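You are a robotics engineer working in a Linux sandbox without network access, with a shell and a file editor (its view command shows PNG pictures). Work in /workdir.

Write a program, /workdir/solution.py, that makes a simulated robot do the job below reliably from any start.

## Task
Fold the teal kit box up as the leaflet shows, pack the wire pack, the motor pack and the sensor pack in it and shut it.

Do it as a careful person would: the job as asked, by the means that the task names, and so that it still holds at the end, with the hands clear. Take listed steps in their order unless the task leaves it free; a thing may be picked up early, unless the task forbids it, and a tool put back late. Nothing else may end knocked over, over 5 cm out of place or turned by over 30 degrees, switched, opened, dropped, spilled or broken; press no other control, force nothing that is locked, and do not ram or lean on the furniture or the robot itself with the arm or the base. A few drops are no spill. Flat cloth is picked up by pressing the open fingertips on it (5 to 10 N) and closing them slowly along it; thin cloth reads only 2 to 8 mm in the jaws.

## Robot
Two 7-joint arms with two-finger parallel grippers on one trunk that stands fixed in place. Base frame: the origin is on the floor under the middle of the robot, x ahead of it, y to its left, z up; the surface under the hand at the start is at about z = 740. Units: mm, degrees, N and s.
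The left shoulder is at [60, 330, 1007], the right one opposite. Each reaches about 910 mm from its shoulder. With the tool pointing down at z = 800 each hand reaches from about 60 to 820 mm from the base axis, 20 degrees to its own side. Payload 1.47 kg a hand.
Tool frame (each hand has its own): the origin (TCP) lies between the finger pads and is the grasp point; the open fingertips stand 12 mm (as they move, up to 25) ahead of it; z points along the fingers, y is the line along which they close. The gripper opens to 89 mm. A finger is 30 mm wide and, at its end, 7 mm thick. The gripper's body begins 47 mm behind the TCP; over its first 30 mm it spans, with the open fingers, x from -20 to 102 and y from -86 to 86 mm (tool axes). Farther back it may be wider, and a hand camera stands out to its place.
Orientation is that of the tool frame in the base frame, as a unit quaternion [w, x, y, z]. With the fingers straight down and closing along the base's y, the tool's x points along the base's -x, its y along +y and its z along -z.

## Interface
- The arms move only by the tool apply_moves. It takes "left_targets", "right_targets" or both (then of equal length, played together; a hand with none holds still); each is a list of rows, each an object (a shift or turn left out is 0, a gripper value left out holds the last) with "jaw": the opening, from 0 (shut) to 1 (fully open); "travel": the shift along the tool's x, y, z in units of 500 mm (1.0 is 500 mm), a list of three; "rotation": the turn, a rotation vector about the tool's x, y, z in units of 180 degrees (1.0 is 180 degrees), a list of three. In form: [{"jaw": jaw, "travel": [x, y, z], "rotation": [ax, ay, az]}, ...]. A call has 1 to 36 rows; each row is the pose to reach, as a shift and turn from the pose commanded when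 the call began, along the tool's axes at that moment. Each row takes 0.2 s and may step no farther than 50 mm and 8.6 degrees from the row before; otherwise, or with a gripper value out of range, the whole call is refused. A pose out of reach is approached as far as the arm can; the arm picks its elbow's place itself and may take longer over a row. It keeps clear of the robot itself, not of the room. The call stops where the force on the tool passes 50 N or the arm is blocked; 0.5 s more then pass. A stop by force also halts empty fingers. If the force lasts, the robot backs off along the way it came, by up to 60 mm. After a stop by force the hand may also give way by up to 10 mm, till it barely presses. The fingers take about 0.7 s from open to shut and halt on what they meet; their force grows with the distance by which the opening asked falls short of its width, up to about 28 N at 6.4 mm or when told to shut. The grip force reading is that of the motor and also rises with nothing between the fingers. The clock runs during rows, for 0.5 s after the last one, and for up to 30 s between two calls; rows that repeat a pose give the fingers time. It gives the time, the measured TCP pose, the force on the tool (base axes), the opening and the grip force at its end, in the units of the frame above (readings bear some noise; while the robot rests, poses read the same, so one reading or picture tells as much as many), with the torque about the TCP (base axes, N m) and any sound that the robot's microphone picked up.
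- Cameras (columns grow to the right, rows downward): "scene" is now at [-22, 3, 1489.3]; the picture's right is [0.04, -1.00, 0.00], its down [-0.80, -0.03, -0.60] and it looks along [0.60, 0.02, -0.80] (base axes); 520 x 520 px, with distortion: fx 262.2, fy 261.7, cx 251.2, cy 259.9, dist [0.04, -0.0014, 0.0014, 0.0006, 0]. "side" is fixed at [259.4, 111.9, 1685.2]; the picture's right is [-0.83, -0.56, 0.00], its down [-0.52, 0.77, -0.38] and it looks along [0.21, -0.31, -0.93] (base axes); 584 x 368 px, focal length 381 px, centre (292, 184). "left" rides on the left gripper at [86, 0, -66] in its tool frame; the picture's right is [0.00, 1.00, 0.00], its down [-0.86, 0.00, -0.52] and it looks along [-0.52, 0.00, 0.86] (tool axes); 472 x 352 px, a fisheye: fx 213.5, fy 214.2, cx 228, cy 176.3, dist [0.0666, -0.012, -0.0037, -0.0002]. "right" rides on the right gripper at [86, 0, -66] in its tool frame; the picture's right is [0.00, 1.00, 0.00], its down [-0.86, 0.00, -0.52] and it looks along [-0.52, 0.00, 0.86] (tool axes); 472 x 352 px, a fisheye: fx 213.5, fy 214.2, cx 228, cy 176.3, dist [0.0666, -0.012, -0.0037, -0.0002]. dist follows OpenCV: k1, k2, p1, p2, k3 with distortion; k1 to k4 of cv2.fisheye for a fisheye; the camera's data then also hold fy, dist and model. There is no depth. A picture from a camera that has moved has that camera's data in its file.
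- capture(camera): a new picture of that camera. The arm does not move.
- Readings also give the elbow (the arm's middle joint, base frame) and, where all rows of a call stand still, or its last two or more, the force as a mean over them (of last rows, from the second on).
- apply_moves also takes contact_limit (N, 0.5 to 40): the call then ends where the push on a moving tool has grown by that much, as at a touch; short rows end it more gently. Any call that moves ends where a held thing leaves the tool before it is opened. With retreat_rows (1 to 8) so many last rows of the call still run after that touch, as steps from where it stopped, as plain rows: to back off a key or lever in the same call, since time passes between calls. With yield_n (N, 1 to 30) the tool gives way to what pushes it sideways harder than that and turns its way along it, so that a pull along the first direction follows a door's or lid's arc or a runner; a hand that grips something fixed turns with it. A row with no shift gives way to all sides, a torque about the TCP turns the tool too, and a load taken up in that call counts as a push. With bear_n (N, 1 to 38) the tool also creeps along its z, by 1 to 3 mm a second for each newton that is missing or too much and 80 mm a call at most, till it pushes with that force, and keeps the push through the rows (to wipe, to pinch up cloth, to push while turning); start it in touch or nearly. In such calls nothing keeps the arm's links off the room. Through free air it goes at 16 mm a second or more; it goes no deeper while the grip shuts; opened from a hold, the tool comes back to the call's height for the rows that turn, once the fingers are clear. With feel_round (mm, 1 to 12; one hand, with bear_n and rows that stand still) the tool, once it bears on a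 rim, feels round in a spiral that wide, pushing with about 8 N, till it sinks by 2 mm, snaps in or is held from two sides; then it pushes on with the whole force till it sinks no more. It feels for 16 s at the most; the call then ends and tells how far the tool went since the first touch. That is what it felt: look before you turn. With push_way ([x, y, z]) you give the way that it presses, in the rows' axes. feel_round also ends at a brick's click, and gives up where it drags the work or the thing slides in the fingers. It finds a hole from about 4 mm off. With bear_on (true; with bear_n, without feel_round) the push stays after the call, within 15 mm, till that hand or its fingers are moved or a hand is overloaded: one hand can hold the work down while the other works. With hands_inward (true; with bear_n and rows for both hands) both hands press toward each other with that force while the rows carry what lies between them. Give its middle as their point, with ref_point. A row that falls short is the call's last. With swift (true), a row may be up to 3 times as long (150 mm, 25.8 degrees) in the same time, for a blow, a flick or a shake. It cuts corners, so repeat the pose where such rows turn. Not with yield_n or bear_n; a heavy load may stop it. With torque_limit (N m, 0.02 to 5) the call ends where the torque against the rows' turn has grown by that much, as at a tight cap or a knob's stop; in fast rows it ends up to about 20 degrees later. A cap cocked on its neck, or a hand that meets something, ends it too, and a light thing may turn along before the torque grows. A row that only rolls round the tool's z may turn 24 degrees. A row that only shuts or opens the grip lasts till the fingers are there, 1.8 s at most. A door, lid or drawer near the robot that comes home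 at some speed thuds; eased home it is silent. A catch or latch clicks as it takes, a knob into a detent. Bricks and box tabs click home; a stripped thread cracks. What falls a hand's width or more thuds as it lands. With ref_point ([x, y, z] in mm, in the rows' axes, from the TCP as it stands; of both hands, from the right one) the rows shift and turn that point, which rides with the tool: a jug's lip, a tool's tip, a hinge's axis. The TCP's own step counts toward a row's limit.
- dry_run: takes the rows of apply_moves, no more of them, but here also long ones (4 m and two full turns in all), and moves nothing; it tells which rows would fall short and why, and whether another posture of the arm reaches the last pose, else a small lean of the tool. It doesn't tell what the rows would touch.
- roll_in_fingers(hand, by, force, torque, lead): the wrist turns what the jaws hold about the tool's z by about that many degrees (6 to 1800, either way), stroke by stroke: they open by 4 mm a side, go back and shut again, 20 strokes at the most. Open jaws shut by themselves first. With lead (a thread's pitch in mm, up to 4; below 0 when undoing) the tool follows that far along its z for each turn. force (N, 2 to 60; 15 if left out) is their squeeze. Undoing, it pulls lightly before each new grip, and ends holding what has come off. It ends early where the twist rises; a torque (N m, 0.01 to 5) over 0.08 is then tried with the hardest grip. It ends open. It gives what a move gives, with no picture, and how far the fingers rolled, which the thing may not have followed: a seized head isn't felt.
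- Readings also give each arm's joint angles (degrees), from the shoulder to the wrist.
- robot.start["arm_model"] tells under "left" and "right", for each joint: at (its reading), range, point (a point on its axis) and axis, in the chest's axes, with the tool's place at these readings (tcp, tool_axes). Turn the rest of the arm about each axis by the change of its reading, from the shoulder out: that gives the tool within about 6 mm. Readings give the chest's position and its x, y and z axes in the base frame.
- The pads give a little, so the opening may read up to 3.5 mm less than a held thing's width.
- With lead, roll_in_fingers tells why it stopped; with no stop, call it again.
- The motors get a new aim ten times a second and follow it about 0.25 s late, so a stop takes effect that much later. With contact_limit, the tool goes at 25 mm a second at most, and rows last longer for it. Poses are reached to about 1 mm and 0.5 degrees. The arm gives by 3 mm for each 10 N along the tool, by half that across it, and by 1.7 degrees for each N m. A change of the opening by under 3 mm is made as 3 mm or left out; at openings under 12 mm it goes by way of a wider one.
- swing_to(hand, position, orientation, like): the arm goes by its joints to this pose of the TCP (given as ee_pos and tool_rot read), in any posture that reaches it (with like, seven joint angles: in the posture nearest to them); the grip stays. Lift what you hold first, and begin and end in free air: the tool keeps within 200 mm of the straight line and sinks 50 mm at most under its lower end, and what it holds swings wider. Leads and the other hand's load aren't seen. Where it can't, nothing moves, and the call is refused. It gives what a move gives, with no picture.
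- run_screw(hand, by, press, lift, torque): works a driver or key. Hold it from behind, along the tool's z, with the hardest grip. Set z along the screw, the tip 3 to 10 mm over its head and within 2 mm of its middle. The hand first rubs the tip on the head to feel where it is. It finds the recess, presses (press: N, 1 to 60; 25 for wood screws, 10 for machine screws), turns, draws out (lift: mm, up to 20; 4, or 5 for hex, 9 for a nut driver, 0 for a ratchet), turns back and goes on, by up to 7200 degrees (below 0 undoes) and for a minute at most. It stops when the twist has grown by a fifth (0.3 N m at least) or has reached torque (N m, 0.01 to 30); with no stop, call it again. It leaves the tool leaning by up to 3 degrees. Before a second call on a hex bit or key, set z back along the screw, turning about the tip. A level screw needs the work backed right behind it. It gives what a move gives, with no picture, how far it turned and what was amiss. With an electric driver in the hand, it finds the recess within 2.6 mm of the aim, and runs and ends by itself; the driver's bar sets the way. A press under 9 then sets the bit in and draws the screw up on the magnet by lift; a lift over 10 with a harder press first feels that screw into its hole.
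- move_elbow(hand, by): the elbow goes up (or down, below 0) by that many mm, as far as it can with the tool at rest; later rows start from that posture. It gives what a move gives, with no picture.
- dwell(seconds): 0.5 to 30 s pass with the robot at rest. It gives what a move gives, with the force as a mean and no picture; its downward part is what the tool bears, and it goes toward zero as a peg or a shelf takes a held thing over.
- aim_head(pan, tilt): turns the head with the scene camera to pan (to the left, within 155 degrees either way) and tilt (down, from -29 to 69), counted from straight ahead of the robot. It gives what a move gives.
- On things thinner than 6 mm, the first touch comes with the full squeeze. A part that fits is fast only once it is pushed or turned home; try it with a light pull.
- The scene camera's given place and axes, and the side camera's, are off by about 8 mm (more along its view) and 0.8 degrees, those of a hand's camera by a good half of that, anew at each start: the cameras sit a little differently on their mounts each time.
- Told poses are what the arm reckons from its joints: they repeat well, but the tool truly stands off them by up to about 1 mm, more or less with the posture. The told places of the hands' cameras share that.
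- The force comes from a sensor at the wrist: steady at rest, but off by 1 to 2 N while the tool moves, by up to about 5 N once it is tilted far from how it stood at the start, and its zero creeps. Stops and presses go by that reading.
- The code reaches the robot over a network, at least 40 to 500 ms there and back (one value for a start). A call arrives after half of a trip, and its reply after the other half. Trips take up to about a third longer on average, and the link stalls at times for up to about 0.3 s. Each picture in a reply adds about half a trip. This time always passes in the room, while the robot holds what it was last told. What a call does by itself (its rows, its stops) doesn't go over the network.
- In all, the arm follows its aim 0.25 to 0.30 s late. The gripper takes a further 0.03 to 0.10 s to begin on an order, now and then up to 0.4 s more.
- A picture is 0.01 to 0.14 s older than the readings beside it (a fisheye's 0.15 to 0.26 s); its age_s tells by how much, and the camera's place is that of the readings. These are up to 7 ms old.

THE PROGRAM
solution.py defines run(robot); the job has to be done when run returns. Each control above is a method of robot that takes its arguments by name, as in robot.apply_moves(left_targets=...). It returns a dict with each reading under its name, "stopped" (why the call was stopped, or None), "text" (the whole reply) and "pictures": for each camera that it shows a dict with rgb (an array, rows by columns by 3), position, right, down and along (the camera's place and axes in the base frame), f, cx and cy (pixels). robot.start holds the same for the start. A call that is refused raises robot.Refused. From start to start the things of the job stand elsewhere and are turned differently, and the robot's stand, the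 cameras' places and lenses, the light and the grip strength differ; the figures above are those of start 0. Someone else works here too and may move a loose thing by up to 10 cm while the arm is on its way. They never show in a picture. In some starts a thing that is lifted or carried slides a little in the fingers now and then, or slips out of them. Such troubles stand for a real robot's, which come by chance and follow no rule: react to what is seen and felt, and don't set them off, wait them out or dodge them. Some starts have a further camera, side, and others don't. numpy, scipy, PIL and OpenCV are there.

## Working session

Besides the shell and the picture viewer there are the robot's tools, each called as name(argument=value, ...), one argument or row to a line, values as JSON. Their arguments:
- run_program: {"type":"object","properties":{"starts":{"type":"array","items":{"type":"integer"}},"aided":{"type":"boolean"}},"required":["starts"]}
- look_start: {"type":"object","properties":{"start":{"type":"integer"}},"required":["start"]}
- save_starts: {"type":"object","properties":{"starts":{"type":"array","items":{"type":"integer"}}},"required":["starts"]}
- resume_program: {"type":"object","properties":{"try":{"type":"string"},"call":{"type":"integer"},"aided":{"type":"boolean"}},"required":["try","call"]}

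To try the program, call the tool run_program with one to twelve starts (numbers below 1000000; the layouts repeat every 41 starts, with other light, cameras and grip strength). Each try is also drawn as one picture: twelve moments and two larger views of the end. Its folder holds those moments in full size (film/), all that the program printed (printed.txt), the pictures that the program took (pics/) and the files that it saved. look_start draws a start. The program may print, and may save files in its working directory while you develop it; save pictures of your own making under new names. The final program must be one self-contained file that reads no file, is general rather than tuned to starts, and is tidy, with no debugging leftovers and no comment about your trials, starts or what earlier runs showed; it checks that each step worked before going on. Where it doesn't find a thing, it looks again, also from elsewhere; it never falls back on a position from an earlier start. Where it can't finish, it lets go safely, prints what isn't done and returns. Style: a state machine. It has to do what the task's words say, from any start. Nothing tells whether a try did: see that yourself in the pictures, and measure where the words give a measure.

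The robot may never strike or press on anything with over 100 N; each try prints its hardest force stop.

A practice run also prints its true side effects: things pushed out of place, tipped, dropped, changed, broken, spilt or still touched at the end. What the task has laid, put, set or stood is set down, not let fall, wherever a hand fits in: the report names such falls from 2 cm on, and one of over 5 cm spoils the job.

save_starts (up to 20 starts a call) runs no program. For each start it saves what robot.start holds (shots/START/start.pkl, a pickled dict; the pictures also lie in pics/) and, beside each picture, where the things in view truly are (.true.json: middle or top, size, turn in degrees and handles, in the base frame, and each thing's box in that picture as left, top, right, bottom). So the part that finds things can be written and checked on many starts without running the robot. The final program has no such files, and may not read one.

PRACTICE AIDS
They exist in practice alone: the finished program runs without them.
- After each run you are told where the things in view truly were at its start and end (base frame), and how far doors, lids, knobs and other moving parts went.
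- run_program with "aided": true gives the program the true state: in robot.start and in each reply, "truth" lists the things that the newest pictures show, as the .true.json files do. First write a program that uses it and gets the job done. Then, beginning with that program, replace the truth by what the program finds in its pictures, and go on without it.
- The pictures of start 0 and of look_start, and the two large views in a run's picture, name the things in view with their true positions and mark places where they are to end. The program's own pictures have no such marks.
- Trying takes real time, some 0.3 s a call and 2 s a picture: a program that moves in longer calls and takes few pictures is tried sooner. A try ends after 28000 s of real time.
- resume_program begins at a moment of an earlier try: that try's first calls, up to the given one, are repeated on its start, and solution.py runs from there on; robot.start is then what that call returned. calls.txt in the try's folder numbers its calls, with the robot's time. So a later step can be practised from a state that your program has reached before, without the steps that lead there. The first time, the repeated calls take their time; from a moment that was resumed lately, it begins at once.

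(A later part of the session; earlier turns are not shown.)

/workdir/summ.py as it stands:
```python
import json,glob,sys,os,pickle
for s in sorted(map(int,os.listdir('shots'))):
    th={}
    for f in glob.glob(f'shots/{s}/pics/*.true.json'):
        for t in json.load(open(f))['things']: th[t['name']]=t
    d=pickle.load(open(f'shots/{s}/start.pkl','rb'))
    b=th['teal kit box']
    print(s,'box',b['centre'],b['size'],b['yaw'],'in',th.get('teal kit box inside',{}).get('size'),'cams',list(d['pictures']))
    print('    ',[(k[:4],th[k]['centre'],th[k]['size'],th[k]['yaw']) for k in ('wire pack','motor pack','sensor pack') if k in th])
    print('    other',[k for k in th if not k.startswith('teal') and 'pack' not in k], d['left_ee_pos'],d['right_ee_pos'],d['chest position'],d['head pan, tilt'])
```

```bash
cd /workdir; python3 summ.py | tail -63; python3 -c "
from PIL import Image
W=Image.new('RGB',(5*400,5*300))
for s in range(21):
    a=Image.open(f'shots/{s+20}/pics/000_scene.png').crop((110,130,510,430))
    W.paste(a,((s%5)*400,(s//5)*300))
W.save('v/a.png')
"; grep -o '{"name": "box leaflet[^}]*}' shots/*/pics/000_scene.true.json | head -30
```

```text
20 box [487.0, -168.0, 741.0] [173.0, 143.0, 3.0] -170.0 in [146.0, 106.0] cams ['scene', 'right', 'left', 'side']
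     [('wire', [357.0, 103.0, 749.0], [84.0, 36.0, 18.0], 66.0), ('moto', [658.0, 188.0, 751.0], [56.0, 40.0, 22.0], 51.0), ('sens', [564.0, 83.0, 749.0], [62.0, 42.0, 18.0], -42.0)]
    other ['box leaflet'] [438.4, 147.4, 1038.6] [603.7, -258.8, 984.5] [0.0, 0.2, 1006.9] [-8.4, 50.1]
21 box [377.0, -262.0, 741.0] [173.0, 143.0, 3.0] -157.0 in [146.0, 106.0] cams ['scene', 'right', 'left', 'side']
     [('wire', [336.0, 66.0, 749.0], [84.0, 36.0, 18.0], -146.0), ('moto', [455.0, 6.0, 751.0], [56.0, 40.0, 22.0], 161.0), ('sens', [631.0, 22.0, 749.0], [62.0, 42.0, 18.0], -63.0)]
    other ['ceiling light key', 'box leaflet'] [457.2, 71.0, 1031.5] [418.0, -333.0, 1066.6] [-0.2, 0.1, 1007.0] [-17.0, 59.3]
22 box [400.0, -81.0, 741.0] [173.0, 143.0, 3.0] -177.0 in [146.0, 106.0] cams ['scene', 'right', 'left', 'side']
     [('wire', [312.0, 132.0, 749.0], [84.0, 36.0, 18.0], -173.0), ('moto', [325.0, 207.0, 751.0], [56.0, 40.0, 22.0], -143.0), ('sens', [463.0, 208.0, 749.0], [62.0, 42.0, 18.0], 122.0)]
    other ['box leaflet'] [456.5, 253.2, 1016.1] [444.5, -129.2, 1006.0] [0.1, 0.2, 1007.0] [1.1, 61.2]
23 box [457.0, -245.0, 741.0] [173.0, 143.0, 3.0] -178.0 in [146.0, 106.0] cams ['scene', 'right', 'left', 'side']
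     [('wire', [650.0, 82.0, 749.0], [84.0, 36.0, 18.0], -64.0), ('moto', [400.0, 55.0, 751.0], [56.0, 40.0, 22.0], 17.0), ('sens', [496.0, 21.0, 749.0], [62.0, 42.0, 18.0], 11.0)]
    other [] [433.6, 162.6, 1070.1] [402.3, -229.4, 1082.1] [-0.1, 0.0, 1006.7] [-9.4, 55.5]
24 box [358.0, -147.0, 741.0] [173.0, 143.0, 3.0] 178.0 in [146.0, 106.0] cams ['scene', 'right', 'left', 'side']
     [('wire', [267.0, 131.0, 749.0], [84.0, 36.0, 18.0], -101.0), ('moto', [566.0, 86.0, 751.0], [56.0, 40.0, 22.0], -135.0), ('sens', [373.0, 119.0, 749.0], [62.0, 42.0, 18.0], -177.0)]
    other ['box leaflet', 'ceiling light key'] [422.1, 188.6, 1042.4] [421.1, -192.7, 1051.9] [-0.1, -0.0, 1007.1] [1.6, 59.0]
25 box [394.0, -64.0, 741.0] [173.0, 143.0, 3.0] 165.0 in [146.0, 106.0] cams ['scene', 'right', 'left', 'side']
     [('wire', [370.0, 211.0, 749.0], [84.0, 36.0, 18.0], -67.0), ('moto', [546.0, 156.0, 751.0], [56.0, 40.0, 22.0], -9.0), ('sens', [483.0, 241.0, 749.0], [62.0, 42.0, 18.0], -142.0)]
    other ['box leaflet'] [381.4, 262.5, 1082.1] [440.1, -142.9, 1036.4] [0.1, 0.0, 1007.1] [7.6, 58.7]
26 box [341.0, -135.0, 741.0] [173.0, 143.0, 3.0] 178.0 in [146.0, 106.0] cams ['scene', 'right', 'left', 'side']
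     [('wire', [515.0, 127.0, 749.0], [84.0, 36.0, 18.0], 64.0), ('moto', [434.0, 109.0, 751.0], [56.0, 40.0, 22.0], -75.0), ('sens', [334.0, 155.0, 749.0], [62.0, 42.0, 18.0], -85.0)]
    other ['box leaflet', 'ceiling light key'] [441.8, 135.4, 1014.0] [540.6, -253.0, 992.3] [-0.1, 0.1, 1006.8] [-7.0, 55.6]
27 box [493.0, -189.0, 741.0] [173.0, 143.0, 3.0] 11.0 in [146.0, 106.0] cams ['scene', 'right', 'left', 'side']
     [('wire', [570.0, 184.0, 749.0], [84.0, 36.0, 18.0], 166.0), ('moto', [427.0, 217.0, 751.0], [56.0, 40.0, 22.0], -24.0), ('sens', [737.0, 186.0, 749.0], [62.0, 42.0, 18.0], -125.0)]
    other [] [428.0, 175.3, 1055.8] [442.1, -137.3, 1033.1] [-0.0, -0.0, 1007.0] [-9.4, 55.3]
28 box [416.0, -70.0, 741.0] [173.0, 143.0, 3.0] 161.0 in [146.0, 106.0] cams ['scene', 'right', 'left', 'side']
     [('wire', [620.0, 204.0, 749.0], [84.0, 36.0, 18.0], -146.0), ('moto', [394.0, 189.0, 751.0], [56.0, 40.0, 22.0], -105.0), ('sens', [523.0, 220.0, 749.0], [62.0, 42.0, 18.0], 54.0)]
    other ['box leaflet'] [439.5, 326.5, 991.8] [502.4, -103.1, 1001.1] [0.1, 0.1, 1006.8] [-5.4, 66.2]
29 box [434.0, -161.0, 741.0] [173.0, 143.0, 3.0] -153.0 in [146.0, 106.0] cams ['scene', 'right', 'left', 'side']
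     [('wire', [490.0, 72.0, 749.0], [84.0, 36.0, 18.0], -55.0), ('moto', [589.0, 34.0, 751.0], [56.0, 40.0, 22.0], 16.0), ('sens', [503.0, 183.0, 749.0], [62.0, 42.0, 18.0], -48.0)]
    other [] [378.6, 100.2, 1060.7] [447.6, -281.6, 990.9] [0.0, -0.0, 1006.9] [-1.2, 47.3]
30 box [334.0, -138.0, 741.0] [173.0, 143.0, 3.0] 172.0 in [146.0, 106.0] cams ['scene', 'right', 'left', 'side']
     [('wire', [249.0, 230.0, 749.0], [84.0, 36.0, 18.0], 82.0), ('moto', [253.0, 100.0, 751.0], [56.0, 40.0, 22.0], 133.0), ('sens', [367.0, 246.0, 749.0], [62.0, 42.0, 18.0], -154.0)]
    other ['ceiling light key', 'box leaflet'] [494.2, 202.4, 994.2] [379.7, -96.5, 1072.7] [-0.1, -0.1, 1007.0] [-0.2, 64.6]
31 box [480.0, -242.0, 741.0] [173.0, 143.0, 3.0] -179.0 in [146.0, 106.0] cams ['scene', 'right', 'left', 'side']
     [('wire', [390.0, 42.0, 749.0], [84.0, 36.0, 18.0], -38.0), ('moto', [526.0, 11.0, 751.0], [56.0, 40.0, 22.0], -130.0), ('sens', [680.0, 5.0, 749.0], [62.0, 42.0, 18.0], -11.0)]
    other [] [448.9, 113.9, 1013.9] [389.7, -250.7, 1053.4] [-0.1, 0.2, 1007.1] [-20.9, 64.7]
32 box [363.0, -243.0, 741.0] [173.0, 143.0, 3.0] 169.0 in [146.0, 106.0] cams ['scene', 'right', 'left', 'side']
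     [('wire', [379.0, 101.0, 749.0], [84.0, 36.0, 18.0], -172.0), ('moto', [453.0, 16.0, 751.0], [56.0, 40.0, 22.0], 74.0), ('sens', [554.0, -18.0, 749.0], [62.0, 42.0, 18.0], -28.0)]
    other ['box leaflet'] [459.5, 55.2, 986.5] [427.9, -345.0, 1032.4] [-0.1, -0.0, 1007.0] [-24.1, 66.9]
33 box [441.0, -145.0, 741.0] [173.0, 143.0, 3.0] 152.0 in [146.0, 106.0] cams ['scene', 'right', 'left', 'side']
     [('wire', [684.0, 235.0, 749.0], [84.0, 36.0, 18.0], 96.0), ('moto', [422.0, 207.0, 751.0], [56.0, 40.0, 22.0], -121.0), ('sens', [523.0, 256.0, 749.0], [62.0, 42.0, 18.0], 116.0)]
    other [] [441.3, 257.6, 1004.1] [434.3, -159.2, 1046.1] [-0.1, -0.1, 1006.9] [-4.4, 56.1]
34 box [411.0, -163.0, 741.0] [173.0, 143.0, 3.0] -179.0 in [146.0, 106.0] cams ['scene', 'right', 'left', 'side']
     [('wire', [402.0, 91.0, 749.0], [84.0, 36.0, 18.0], 172.0), ('moto', [512.0, 66.0, 751.0], [56.0, 40.0, 22.0], 158.0), ('sens', [593.0, -17.0, 749.0], [62.0, 42.0, 18.0], -18.0)]
    other [] [434.3, 160.1, 1016.4] [392.1, -245.8, 1049.9] [-0.1, -0.0, 1007.1] [-14.4, 58.0]
35 box [421.0, -70.0, 741.0] [173.0, 143.0, 3.0] 167.0 in [146.0, 106.0] cams ['scene', 'right', 'left', 'side']
     [('wire', [355.0, 217.0, 749.0], [84.0, 36.0, 18.0], -81.0), ('moto', [574.0, 157.0, 751.0], [56.0, 40.0, 22.0], 142.0), ('sens', [684.0, 208.0, 749.0], [62.0, 42.0, 18.0], -40.0)]
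    other [] [401.2, 230.7, 1062.5] [439.0, -147.7, 1066.9] [0.2, 0.0, 1007.0] [10.3, 55.7]
36 box [394.0, -201.0, 741.0] [173.0, 143.0, 3.0] 165.0 in [146.0, 106.0] cams ['scene', 'right', 'left', 'side']
     [('wire', [313.0, 67.0, 749.0], [84.0, 36.0, 18.0], 87.0), ('moto', [444.0, 60.0, 751.0], [56.0, 40.0, 22.0], -28.0), ('sens', [547.0, 79.0, 749.0], [62.0, 42.0, 18.0], -131.0)]
    other ['ceiling light key'] [480.1, 126.9, 1040.6] [391.0, -247.0, 1081.4] [-0.1, 0.0, 1007.0] [-6.3, 54.2]
37 box [426.0, -181.0, 741.0] [173.0, 143.0, 3.0] -172.0 in [146.0, 106.0] cams ['scene', 'right', 'left', 'side']
     [('wire', [361.0, 84.0, 749.0], [84.0, 36.0, 18.0], 100.0), ('moto', [493.0, 168.0, 751.0], [56.0, 40.0, 22.0], 42.0), ('sens', [589.0, 190.0, 749.0], [62.0, 42.0, 18.0], -7.0)]
    other ['box leaflet'] [430.9, 166.8, 1037.0] [570.6, -264.0, 975.9] [-0.0, -0.2, 1006.9] [-5.4, 48.8]
38 box [434.0, -128.0, 741.0] [173.0, 143.0, 3.0] -172.0 in [146.0, 106.0] cams ['scene', 'right', 'left', 'side']
     [('wire', [519.0, 122.0, 749.0], [84.0, 36.0, 18.0], -48.0), ('moto', [655.0, 159.0, 751.0], [56.0, 40.0, 22.0], -44.0), ('sens', [358.0, 148.0, 749.0], [62.0, 42.0, 18.0], 92.0)]
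    other ['ceiling light key'] [555.4, 197.0, 987.0] [442.5, -137.7, 1052.3] [-0.0, 0.0, 1006.9] [-3.0, 45.5]
39 box [399.0, -75.0, 741.0] [173.0, 143.0, 3.0] 175.0 in [146.0, 106.0] cams ['scene', 'right', 'left', 'side']
     [('wire', [346.0, 294.0, 749.0], [84.0, 36.0, 18.0], -11.0), ('moto', [376.0, 188.0, 751.0], [56.0, 40.0, 22.0], 136.0), ('sens', [465.0, 246.0, 749.0], [62.0, 42.0, 18.0], -94.0)]
    other ['ceiling light key', 'box leaflet', 'door lever'] [552.7, 328.0, 996.4] [443.0, -133.9, 1061.1] [0.1, 0.1, 1007.1] [10.9, 66.4]
40 box [418.0, -69.0, 741.0] [173.0, 143.0, 3.0] -171.0 in [146.0, 106.0] cams ['scene', 'right', 'left', 'side']
     [('wire', [358.0, 239.0, 749.0], [84.0, 36.0, 18.0], 78.0), ('moto', [506.0, 205.0, 751.0], [56.0, 40.0, 22.0], 144.0), ('sens', [651.0, 95.0, 749.0], [62.0, 42.0, 18.0], -116.0)]
    other ['ceiling light key'] [468.5, 223.9, 971.6] [379.5, -96.9, 1072.6] [0.0, -0.0, 1007.1] [5.6, 55.7]
shots/11/pics/000_scene.true.json:{"name": "box leaflet", "centre": [631.0, -239.0, 873.0], "size": [420.0, 193.0, 265.0], "yaw": -93.0, "tilt": 0, "foot_top_z": [740.0, 1005.0], "box": [236, 177, 349, 258]}
shots/12/pics/000_scene.true.json:{"name": "box leaflet", "centre": [692.0, -223.0, 873.0], "size": [420.0, 193.0, 265.0], "yaw": -90.0, "tilt": 0, "foot_top_z": [740.0, 1005.0], "box": [208, 145, 333, 246]}
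shots/13/pics/000_scene.true.json:{"name": "box leaflet", "centre": [639.0, -297.0, 873.0], "size": [420.0, 193.0, 265.0], "yaw": -93.0, "tilt": 0, "foot_top_z": [740.0, 1005.0], "box": [221, 157, 302, 235]}
shots/14/pics/000_scene.true.json:{"name": "box leaflet", "centre": [731.0, -212.0, 873.0], "size": [420.0, 193.0, 265.0], "yaw": -94.0, "tilt": 0, "foot_top_z": [740.0, 1005.0], "box": [246, 171, 354, 248]}
shots/15/pics/000_scene.true.json:{"name": "box leaflet", "centre": [685.0, -146.0, 873.0], "size": [420.0, 193.0, 265.0], "yaw": -87.0, "tilt": 0, "foot_top_z": [740.0, 1005.0], "box": [239, 175, 330, 243]}
shots/17/pics/000_scene.true.json:{"name": "box leaflet", "centre": [690.0, -212.0, 873.0], "size": [420.0, 193.0, 265.0], "yaw": -93.0, "tilt": 0, "foot_top_z": [740.0, 1005.0], "box": [276, 153, 398, 241]}
shots/18/pics/000_scene.true.json:{"name": "box leaflet", "centre": [689.0, -190.0, 873.0], "size": [420.0, 193.0, 265.0], "yaw": -87.0, "tilt": 0, "foot_top_z": [740.0, 1005.0], "box": [236, 140, 362, 234]}
shots/19/pics/000_scene.true.json:{"name": "box leaflet", "centre": [632.0, -381.0, 873.0], "size": [420.0, 193.0, 265.0], "yaw": -94.0, "tilt": 0, "foot_top_z": [740.0, 1005.0], "box": [291, 132, 437, 226]}
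shots/2/pics/000_scene.true.json:{"name": "box leaflet", "centre": [639.0, -251.0, 873.0], "size": [420.0, 193.0, 265.0], "yaw": -89.0, "tilt": 0, "foot_top_z": [740.0, 1005.0], "box": [293, 184, 429, 271]}
shots/20/pics/000_scene.true.json:{"name": "box leaflet", "centre": [742.0, -213.0, 873.0], "size": [420.0, 193.0, 265.0], "yaw": -89.0, "tilt": 0, "foot_top_z": [740.0, 1005.0], "box": [217, 168, 326, 254]}
shots/21/pics/000_scene.true.json:{"name": "box leaflet", "centre": [692.0, -347.0, 873.0], "size": [420.0, 193.0, 265.0], "yaw": -90.0, "tilt": 0, "foot_top_z": [740.0, 1005.0], "box": [219, 124, 319, 220]}
shots/22/pics/000_scene.true.json:{"name": "box leaflet", "centre": [683.0, -178.0, 873.0], "size": [420.0, 193.0, 265.0], "yaw": -90.0, "tilt": 0, "foot_top_z": [740.0, 1005.0], "box": [246, 118, 380, 212]}
shots/24/pics/000_scene.true.json:{"name": "box leaflet", "centre": [631.0, -194.0, 873.0], "size": [420.0, 193.0, 265.0], "yaw": -94.0, "tilt": 0, "foot_top_z": [740.0, 1005.0], "box": [250, 149, 377, 237]}
shots/25/pics/000_scene.true.json:{"name": "box leaflet", "centre": [689.0, -175.0, 873.0], "size": [420.0, 193.0, 265.0], "yaw": -90.0, "tilt": 0, "foot_top_z": [740.0, 1005.0], "box": [263, 161, 378, 242]}
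shots/26/pics/000_scene.true.json:{"name": "box leaflet", "centre": [639.0, -260.0, 873.0], "size": [420.0, 193.0, 265.0], "yaw": -90.0, "tilt": 0, "foot_top_z": [740.0, 1005.0], "box": [237, 139, 374, 242]}
shots/28/pics/000_scene.true.json:{"name": "box leaflet", "centre": [688.0, -81.0, 873.0], "size": [420.0, 193.0, 265.0], "yaw": -93.0, "tilt": 0, "foot_top_z": [740.0, 1005.0], "box": [186, 96, 316, 194]}
shots/30/pics/000_scene.true.json:{"name": "box leaflet", "centre": [648.0, -219.0, 873.0], "size": [420.0, 193.0, 265.0], "yaw": -90.0, "tilt": 0, "foot_top_z": [740.0, 1005.0], "box": [253, 80, 415, 196]}
shots/32/pics/000_scene.true.json:{"name": "box leaflet", "centre": [680.0, -388.0, 873.0], "size": [420.0, 193.0, 265.0], "yaw": -95.0, "tilt": 0, "foot_top_z": [740.0, 1005.0], "box": [198, 53, 329, 177]}
shots/37/pics/000_scene.true.json:{"name": "box leaflet", "centre": [736.0, -249.0, 873.0], "size": [420.0, 193.0, 265.0], "yaw": -90.0, "tilt": 0, "foot_top_z": [740.0, 1005.0], "box": [238, 192, 331, 262]}
shots/39/pics/000_scene.true.json:{"name": "box leaflet", "centre": [684.0, -129.0, 873.0], "size": [420.0, 193.0, 265.0], "yaw": -92.0, "tilt": 0, "foot_top_z": [740.0, 1005.0], "box": [261, 110, 393, 212]}
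shots/4/pics/000_scene.true.json:{"name": "box leaflet", "centre": [687.0, -130.0, 873.0], "size": [420.0, 193.0, 265.0], "yaw": -91.0, "tilt": 0, "foot_top_z": [740.0, 1005.0], "box": [265, 143, 421, 255]}
shots/5/pics/000_scene.true.json:{"name": "box leaflet", "centre": [638.0, -206.0, 873.0], "size": [420.0, 193.0, 265.0], "yaw": -89.0, "tilt": 0, "foot_top_z": [740.0, 1005.0], "box": [285, 158, 439, 262]}
shots/6/pics/000_scene.true.json:{"name": "box leaflet", "centre": [639.0, -245.0, 873.0], "size": [420.0, 193.0, 265.0], "yaw": -92.0, "tilt": 0, "foot_top_z": [740.0, 1005.0], "box": [221, 115, 349, 216]}
shots/7/pics/000_scene.true.json:{"name": "box leaflet", "centre": [631.0, -253.0, 873.0], "size": [420.0, 193.0, 265.0], "yaw": -95.0, "tilt": 0, "foot_top_z": [740.0, 1005.0], "box": [245, 150, 386, 245]}
shots/8/pics/000_scene.true.json:{"name": "box leaflet", "centre": [633.0, -152.0, 873.0], "size": [420.0, 193.0, 265.0], "yaw": -90.0, "tilt": 0, "foot_top_z": [740.0, 1005.0], "box": [240, 184, 375, 277]}
```

View /workdir/v/a.png

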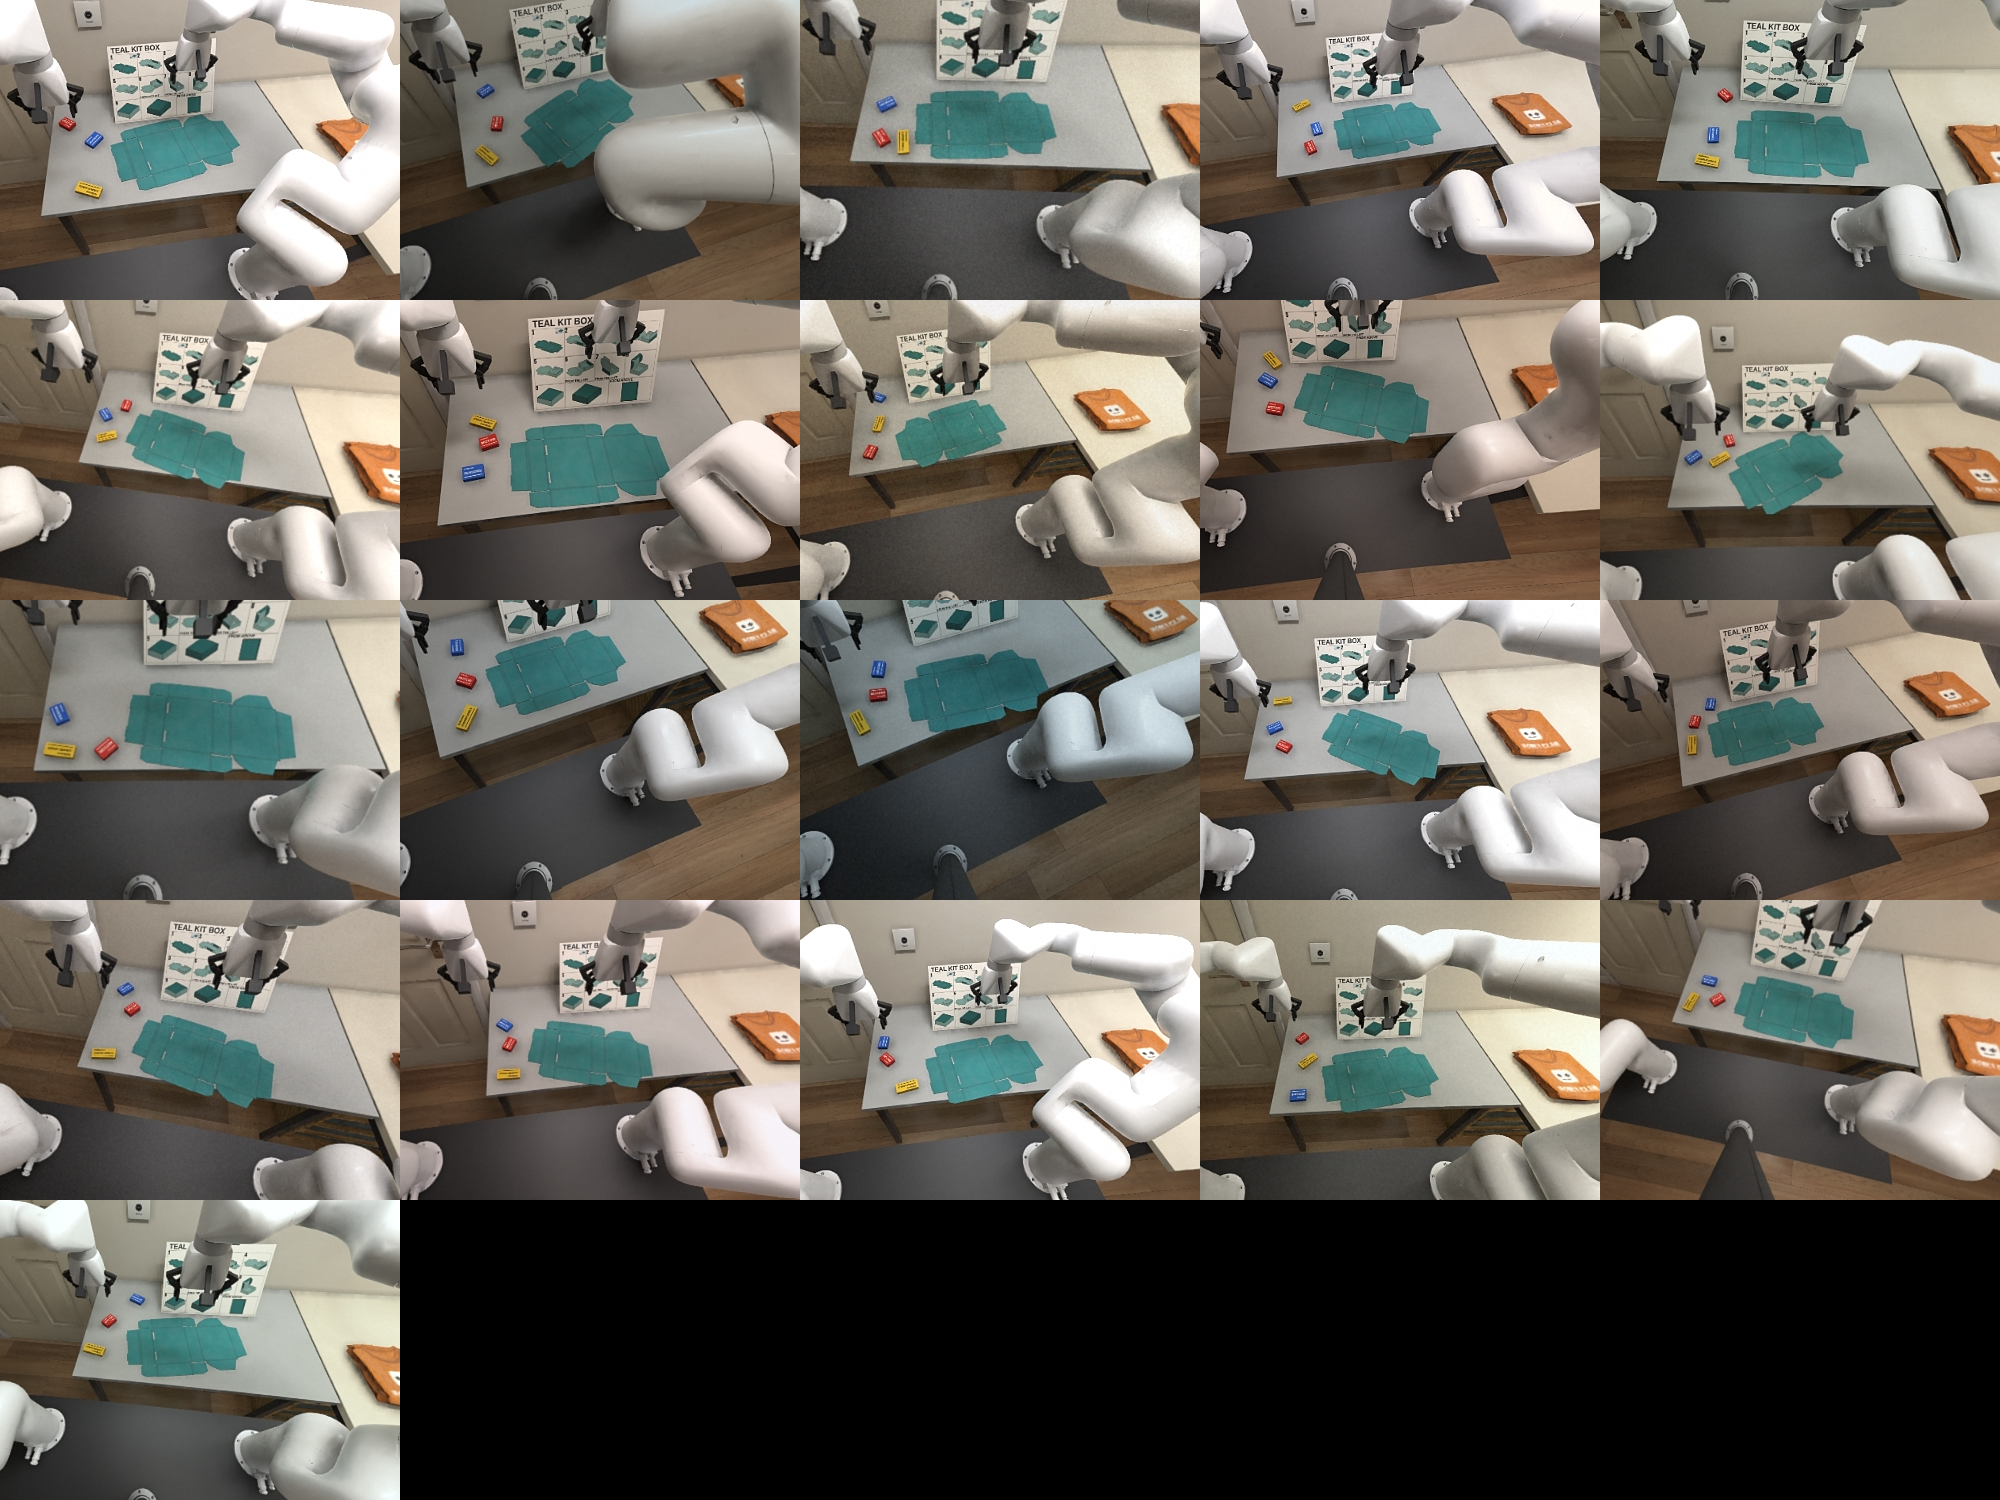

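```bash
mkdir -p /workdir/dev && cd /workdir/dev && cat > lib0.py <<'E'
import numpy as np, cv2, time, pickle, json
from scipy.spatial.transform import Rotation as Rot, Slerp
from PIL import Image

def q2R(q): return Rot.from_quat([q[1],q[2],q[3],q[0]]).as_matrix()
def R2q(R):
    q=Rot.from_matrix(R).as_quat(); return [float(q[3]),float(q[0]),float(q[1]),float(q[2])]
def unit(v):
    v=np.asarray(v,float); return v/np.linalg.norm(v)
def rot(axis,deg): return Rot.from_rotvec(unit(axis)*np.radians(deg)).as_matrix()
def frame(z,x):
    z=unit(z); x=np.asarray(x,float); x=unit(x-z*(x@z)); return np.column_stack([x,np.cross(z,x),z])
DOWN=np.array([[-1,0,0],[0,1,0],[0,0,-1.]])

class Arms:
    def __init__(s,robot):
        s.r=robot; s.last=robot.start
        s.cmd={h:s.pose(h) for h in('left','right')}
    def pose(s,h): return np.array(s.last[h+'_ee_pos'],float),q2R(s.last[h+'_tool_rot'])
    def force(s,h): return np.array(s.last[h+'_wrist_force'],float)
    def sync(s,h): s.cmd[h]=s.pose(h)
    def rows(s,h,poses):
        p0,R0=s.cmd[h]; out=[]
        for p,R,j in poses:
            r={'travel':list(map(float,R0.T@(p-p0)/500)),'rotation':list(map(float,Rot.from_matrix(R0.T@R).as_rotvec()/np.pi))}
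            if j is not None: r['jaw']=float(j)
            out.append(r)
        return out
    def interp(s,a,b,step=40,ang=7,n=None):
        (p0,R0),(p1,R1)=a,b
        rv=Rot.from_matrix(R0.T@R1).as_rotvec()
        if n is None: n=int(max(1,np.ceil(np.linalg.norm(p1-p0)/step),np.ceil(np.degrees(np.linalg.norm(rv))/ang)))
        return [(p0+(p1-p0)*t,R0@Rot.from_rotvec(rv*t).as_matrix()) for t in np.arange(1,n+1)/n]
    def play(s,tracks,**kw):
        n=max(len(t) for t in tracks.values())
        tracks={h:t+[t[-1]]*(n-len(t)) for h,t in tracks.items()}
        i=0
        while i<n:
            k=min(n,i+20)
            args={h+'_targets':s.rows(h,t[i:k]) for h,t in tracks.items()}
            s.last=s.r.apply_moves(**args,**kw)
            for h,t in tracks.items():
                s.cmd[h]=(t[k-1][0],t[k-1][1])
            if s.last['stopped']:
                print('STOP',s.last['stopped'])
                for h in tracks: s.sync(h)
                return s.last
            i=k
        return s.last
    def go(s,h,p=None,R=None,jaw=None,step=40,ang=7,**kw):
        p=s.cmd[h][0] if p is None else np.array(p,float); R=s.cmd[h][1] if R is None else R
        return s.play({h:[(a,b,jaw) for a,b in s.interp(s.cmd[h],(p,R),step,ang)]},**kw)
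    def snap(s,cam,name):
        d=s.r.capture(camera=cam); p=d['pictures'][cam]
        pickle.dump(p,open(name+'.pkl','wb')); Image.fromarray(p['rgb']).save(name+'.png'); return p
E
cat > e1.py <<'E'
def run(robot):
    A=Arms(robot)
    # leaflet close-ups
    r=A.go('left',[400,300,1000],DOWN)
    print(r['text']); print(list(r.keys()), list(r['pictures'].keys()))
    R=rot([0,1,0],-25)@DOWN
    A.go('right',[560,-246,1000],R)
    A.snap('right','leaf0')
    for i,(y,x,z) in enumerate([(-150,625,930),(-330,625,930),(-330,585,860),(-150,585,860)]):
        r=A.go('right',[x,y,z],R)
        print(r['right_ee_pos'],r['right_wrist_force'])
        A.snap('right','leaf%d'%(i+1))
    A.go('right',[430,-200,950],DOWN)
    R=rot([0,1,0],31)@DOWN
    for i,(x,y,z) in enumerate([(440,-220,950),(440,-80,850),(440,-200,850),(440,-380,850)]):
        r=A.go('right',[x,y,z],R)
        print(r['right_ee_pos'],r['right_wrist_force'])
        A.snap('right','top%d'%(i))
E
cat lib0.py e1.py > ../solution.py; cat ../shots/0/pics/000_side.true.json | head -c 600
```

```text
{"time_s": 0.0, "things": [{"name": "teal kit box", "centre": [406.0, -171.0, 741.0], "size": [173.0, 143.0, 3.0], "yaw": 178.0, "tilt": 0, "foot_top_z": [740.0, 743.0], "box": [262, 172, 348, 252]}, {"name": "wire pack", "centre": [482.0, 66.0, 749.0], "size": [84.0, 36.0, 18.0], "yaw": -66.0, "tilt": 0, "foot_top_z": [740.0, 758.0], "box": [217, 252, 237, 290]}, {"name": "teal kit box inside", "top": [406.0, -173.0, 743.0], "size": [146.0, 106.0], "yaw": 178.0}, {"name": "motor pack", "centre": [600.0, 105.0, 751.0], "size": [56.0, 40.0, 22.0], "yaw": 123.0, "tilt": 0, "foot_top_z": [740.0, 
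```

run_program(
  starts=[0],
  aided=true,
)

```text
start 0: the program ran to its end; ended at 22 s after 20 calls; force stops 0; side effects: none; picture: runs/004_start0/film.png
truly, at the start (base frame, mm): teal kit box middle [406.0, -171.0, 741.0], turned 178.0 degrees; wire pack middle [482.0, 66.0, 749.0], turned -66.0 degrees; teal kit box inside top [406.0, -173.0, 743.0], turned 178.0 degrees; motor pack middle [600.0, 105.0, 751.0], turned 123.0 degrees; sensor pack middle [630.0, 4.0, 749.0], turned 116.0 degrees; teal kit box inner wall middle [410.0, -17.0, 741.0], turned to -0.0 degrees (shut 90.0, open 0.0); teal kit box wall top middle [409.0, -45.0, 741.0], turned to -0.0 degrees (shut 90.0, open 0.0); teal kit box front wall middle [409.0, -74.0, 741.0], turned to -0.0 degrees (shut 90.0, open 0.0); teal kit box left front ear middle [521.0, -77.0, 741.0], turned to -0.0 degrees (shut 90.0, open 0.0); teal kit box back wall middle [403.0, -269.0, 741.0], turned to -0.0 degrees (shut 90.0, open 0.0); teal kit box right back ear middle [291.0, -265.0, 741.0], turned to 0.0 degrees (shut 90.0, open 0.0); teal kit box lid middle [400.0, -361.0, 741.0], turned to -0.0 degrees (shut 90.0, open 0.0); teal kit box right front ear middle [297.0, -71.0, 741.0], turned to -0.0 degrees (shut 90.0, open 0.0); teal kit box right side middle [294.0, -168.0, 741.0], turned to -0.0 degrees (shut 90.0, open 0.0); teal kit box left back ear middle [515.0, -271.0, 741.0], turned to 0.0 degrees (shut 90.0, open 0.0); teal kit box left side middle [518.0, -175.0, 741.0], turned to -0.0 degrees (shut 90.0, open 0.0)
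truly, at the end (base frame, mm): teal kit box middle [406.0, -171.0, 741.0], turned 178.0 degrees; wire pack middle [482.0, 66.0, 749.0], turned -66.0 degrees; teal kit box inside top [406.0, -173.0, 743.0], turned 178.0 degrees; motor pack middle [600.0, 105.0, 751.0], turned 123.0 degrees; sensor pack middle [630.0, 4.0, 749.0], turned 116.0 degrees; teal kit box lid middle [400.0, -361.0, 741.0], turned to -0.0 degrees (shut 90.0, open 0.0); teal kit box left lid wing middle [502.0, -367.0, 741.0], turned to 0.0 degrees (shut 90.0, open 0.0); teal kit box lid flap middle [398.0, -448.0, 741.0], turned to 0.0 degrees (shut 90.0, open 0.0); teal kit box back wall middle [403.0, -269.0, 741.0], turned to -0.0 degrees (shut 90.0, open 0.0); teal kit box left back ear middle [515.0, -271.0, 741.0], turned to 0.0 degrees (shut 90.0, open 0.0); teal kit box right lid wing middle [299.0, -361.0, 741.0], turned to 0.0 degrees (shut 90.0, open 0.0); teal kit box right back ear middle [291.0, -265.0, 741.0], turned to 0.0 degrees (shut 90.0, open 0.0); teal kit box left side middle [518.0, -175.0, 741.0], turned to -0.0 degrees (shut 90.0, open 0.0); teal kit box right side middle [294.0, -168.0, 741.0], turned to -0.0 degrees (shut 90.0, open 0.0); box leaflet middle [734.0, -325.0, 873.0], turned -94.0 degrees; teal kit box front wall middle [409.0, -74.0, 741.0], turned to -0.0 degrees (shut 90.0, open 0.0)
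truly, parts that move: teal kit box inner wall turns from 90 (shut) to 0 (open) degrees: -0 at the start, -0 to -0 on the way, -0 at the end; teal kit box wall top turns from 90 (shut) to 0 (open) degrees: -0 at the start, -0 to -0 on the way, -0 at the end; teal kit box front wall turns from 90 (shut) to 0 (open) degrees: -0 at the start, -0 to -0 on the way, -0 at the end; teal kit box left front ear turns from 90 (shut) to 0 (open) degrees: -0 at the start, -0 to -0 on the way, -0 at the end; teal kit box back wall turns from 90 (shut) to 0 (open) degrees: -0 at the start, -0 to -0 on the way, -0 at the end; teal kit box right back ear turns from 90 (shut) to 0 (open) degrees: 0 at the start, 0 to 0 on the way, 0 at the end; teal kit box lid turns from 90 (shut) to 0 (open) degrees: -0 at the start, -0 to -0 on the way, -0 at the end; teal kit box right front ear turns from 90 (shut) to 0 (open) degrees: -0 at the start, -0 to -0 on the way, -0 at the end
time: 1.8
left_ee_pos: [400.2, 300.0, 1000.1]
left_tool_rot: [0.0, 0.0, 1.0, 0.0]
left_wrist_force: [0.2, -0.1, -0.1]
left_torque: [0.03, 0.03, 0.01]
left_opening: 88.8
left_gripper_force: 0.1
left_joint angles: [22.5, -27.3, -14.9, 136.4, -7.1, 70.2, -168.3]
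left_elbow: [-17.0, 377.2, 1291.1]
right_ee_pos: [391.8, -246.5, 1077.4]
right_tool_rot: [0.0, 0.0, 1.0, 0.0]
right_wrist_force: [-0.2, 0.1, -0.1]
right_torque: [-0.02, -0.04, 0.0]
right_opening: 88.8
right_gripper_force: 0.0
right_joint angles: [75.5, -40.7, -42.2, 122.5, -26.0, 90.0, -139.0]
right_elbow: [53.9, -495.0, 1254.0]
left joints allow a turn about the tool's z of: [70.0, -360.0]
chest position: [0.1, 0.2, 1006.9]
chest axes: [[1.0, 0.0001, 0.0], [-0.0001, 1.0, 0.0], [0.0, 0.0, 1.0]]
head pan, tilt: [2.2, 53.4]
['stopped', 'text', 'time', 'left_ee_pos', 'left_tool_rot', 'left_wrist_force', 'left_torque', 'left_opening', 'left_gripper_force', 'left_joint angles', 'left_elbow', 'right_ee_pos', 'right_tool_rot', 'right_wrist_force', 'right_torque', 'right_opening', 'right_gripper_force', 'right_joint angles', 'right_elbow', "left joints allow a turn about the tool's z of", 'chest position', 'chest axes', 'head pan, tilt', 'truth', 'pictures'] []
[625.1, -150.0, 930.3] [-0.2, -0.1, 0.3]
[625.0, -329.8, 929.7] [0.0, 0.1, 0.4]
[584.8, -329.1, 860.5] [-0.2, 0.0, 0.3]
[585.1, -151.3, 860.1] [-0.1, 0.1, 0.3]
[439.7, -220.3, 949.9] [0.0, 0.3, -0.4]
[440.1, -79.5, 849.7] [0.3, 0.4, -0.5]
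[439.6, -200.2, 850.2] [-0.1, 0.4, -0.5]
[439.1, -380.1, 850.3] [-0.2, 0.2, -0.5]
```

```bash
cd /workdir; ls -R runs/004_start0 | head -80; cat runs/004_start0/calls.txt | cut -c1-200
```

```text
runs/004_start0:
calls.txt
film
film.png
leaf0.pkl
leaf0.png
leaf1.pkl
leaf1.png
leaf2.pkl
leaf2.png
leaf3.pkl
leaf3.png
leaf4.pkl
leaf4.png
pics
printed.txt
solution.py
top0.pkl
top0.png
top1.pkl
top1.png
top2.pkl
top2.png
top3.pkl
top3.png

runs/004_start0/film:
00_0s.png
01_0s.png
02_5s.png
03_5s.png
04_12s.png
05_12s.png
06_17s.png
07_17s.png
08_22s.png
09_22s.png
10_22s.png
11_22s.png

runs/004_start0/pics:
000_left.json
000_left.png
000_right.json
000_right.png
000_scene.json
000_scene.png
000_side.json
000_side.png
003_right.json
003_right.png
006_right.json
006_right.png
008_right.json
008_right.png
010_right.json
010_right.png
013_right.json
013_right.png
017_right.json
017_right.png
019_right.json
019_right.png
021_right.json
021_right.png
024_right.json
024_right.png
1 1.8 s apply_moves
2 3.5 s apply_moves
3 3.6 s capture
4 5.1 s apply_moves
5 5.2 s capture
6 7.7 s apply_moves
7 7.8 s capture
8 9.1 s apply_moves
9 9.2 s capture
10 11.7 s apply_moves
11 11.8 s capture
12 14.4 s apply_moves
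13 16.8 s apply_moves
14 16.9 s capture
15 18.6 s apply_moves
16 18.7 s capture
17 20.1 s apply_moves
18 20.1 s capture
19 21.9 s apply_moves
20 21.9 s capture
```

View /workdir/runs/004_start0/film.png

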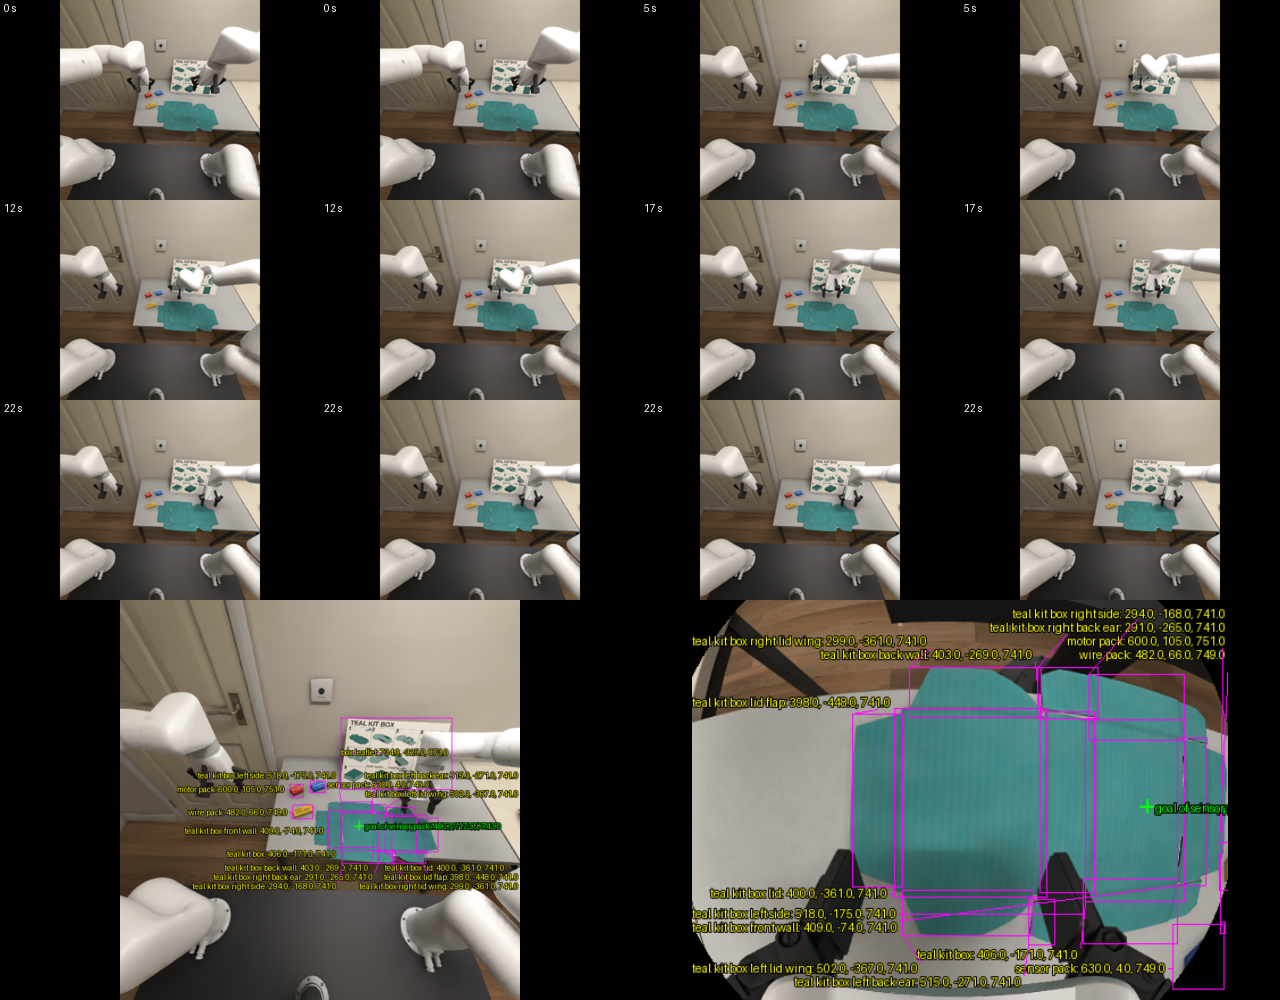

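```bash
cd /workdir; python3 -c "
from PIL import Image
W=Image.new('RGB',(944*2,704*2))
for k,i in enumerate([1,2,4,3]):
    a=Image.open(f'runs/004_start0/leaf{i}.png').rotate(180).resize((944,704),Image.LANCZOS)
    W.paste(a,((k%2)*944,(k//2)*704))
W.save('v/a.png')
"
```

```text
(no output)
```

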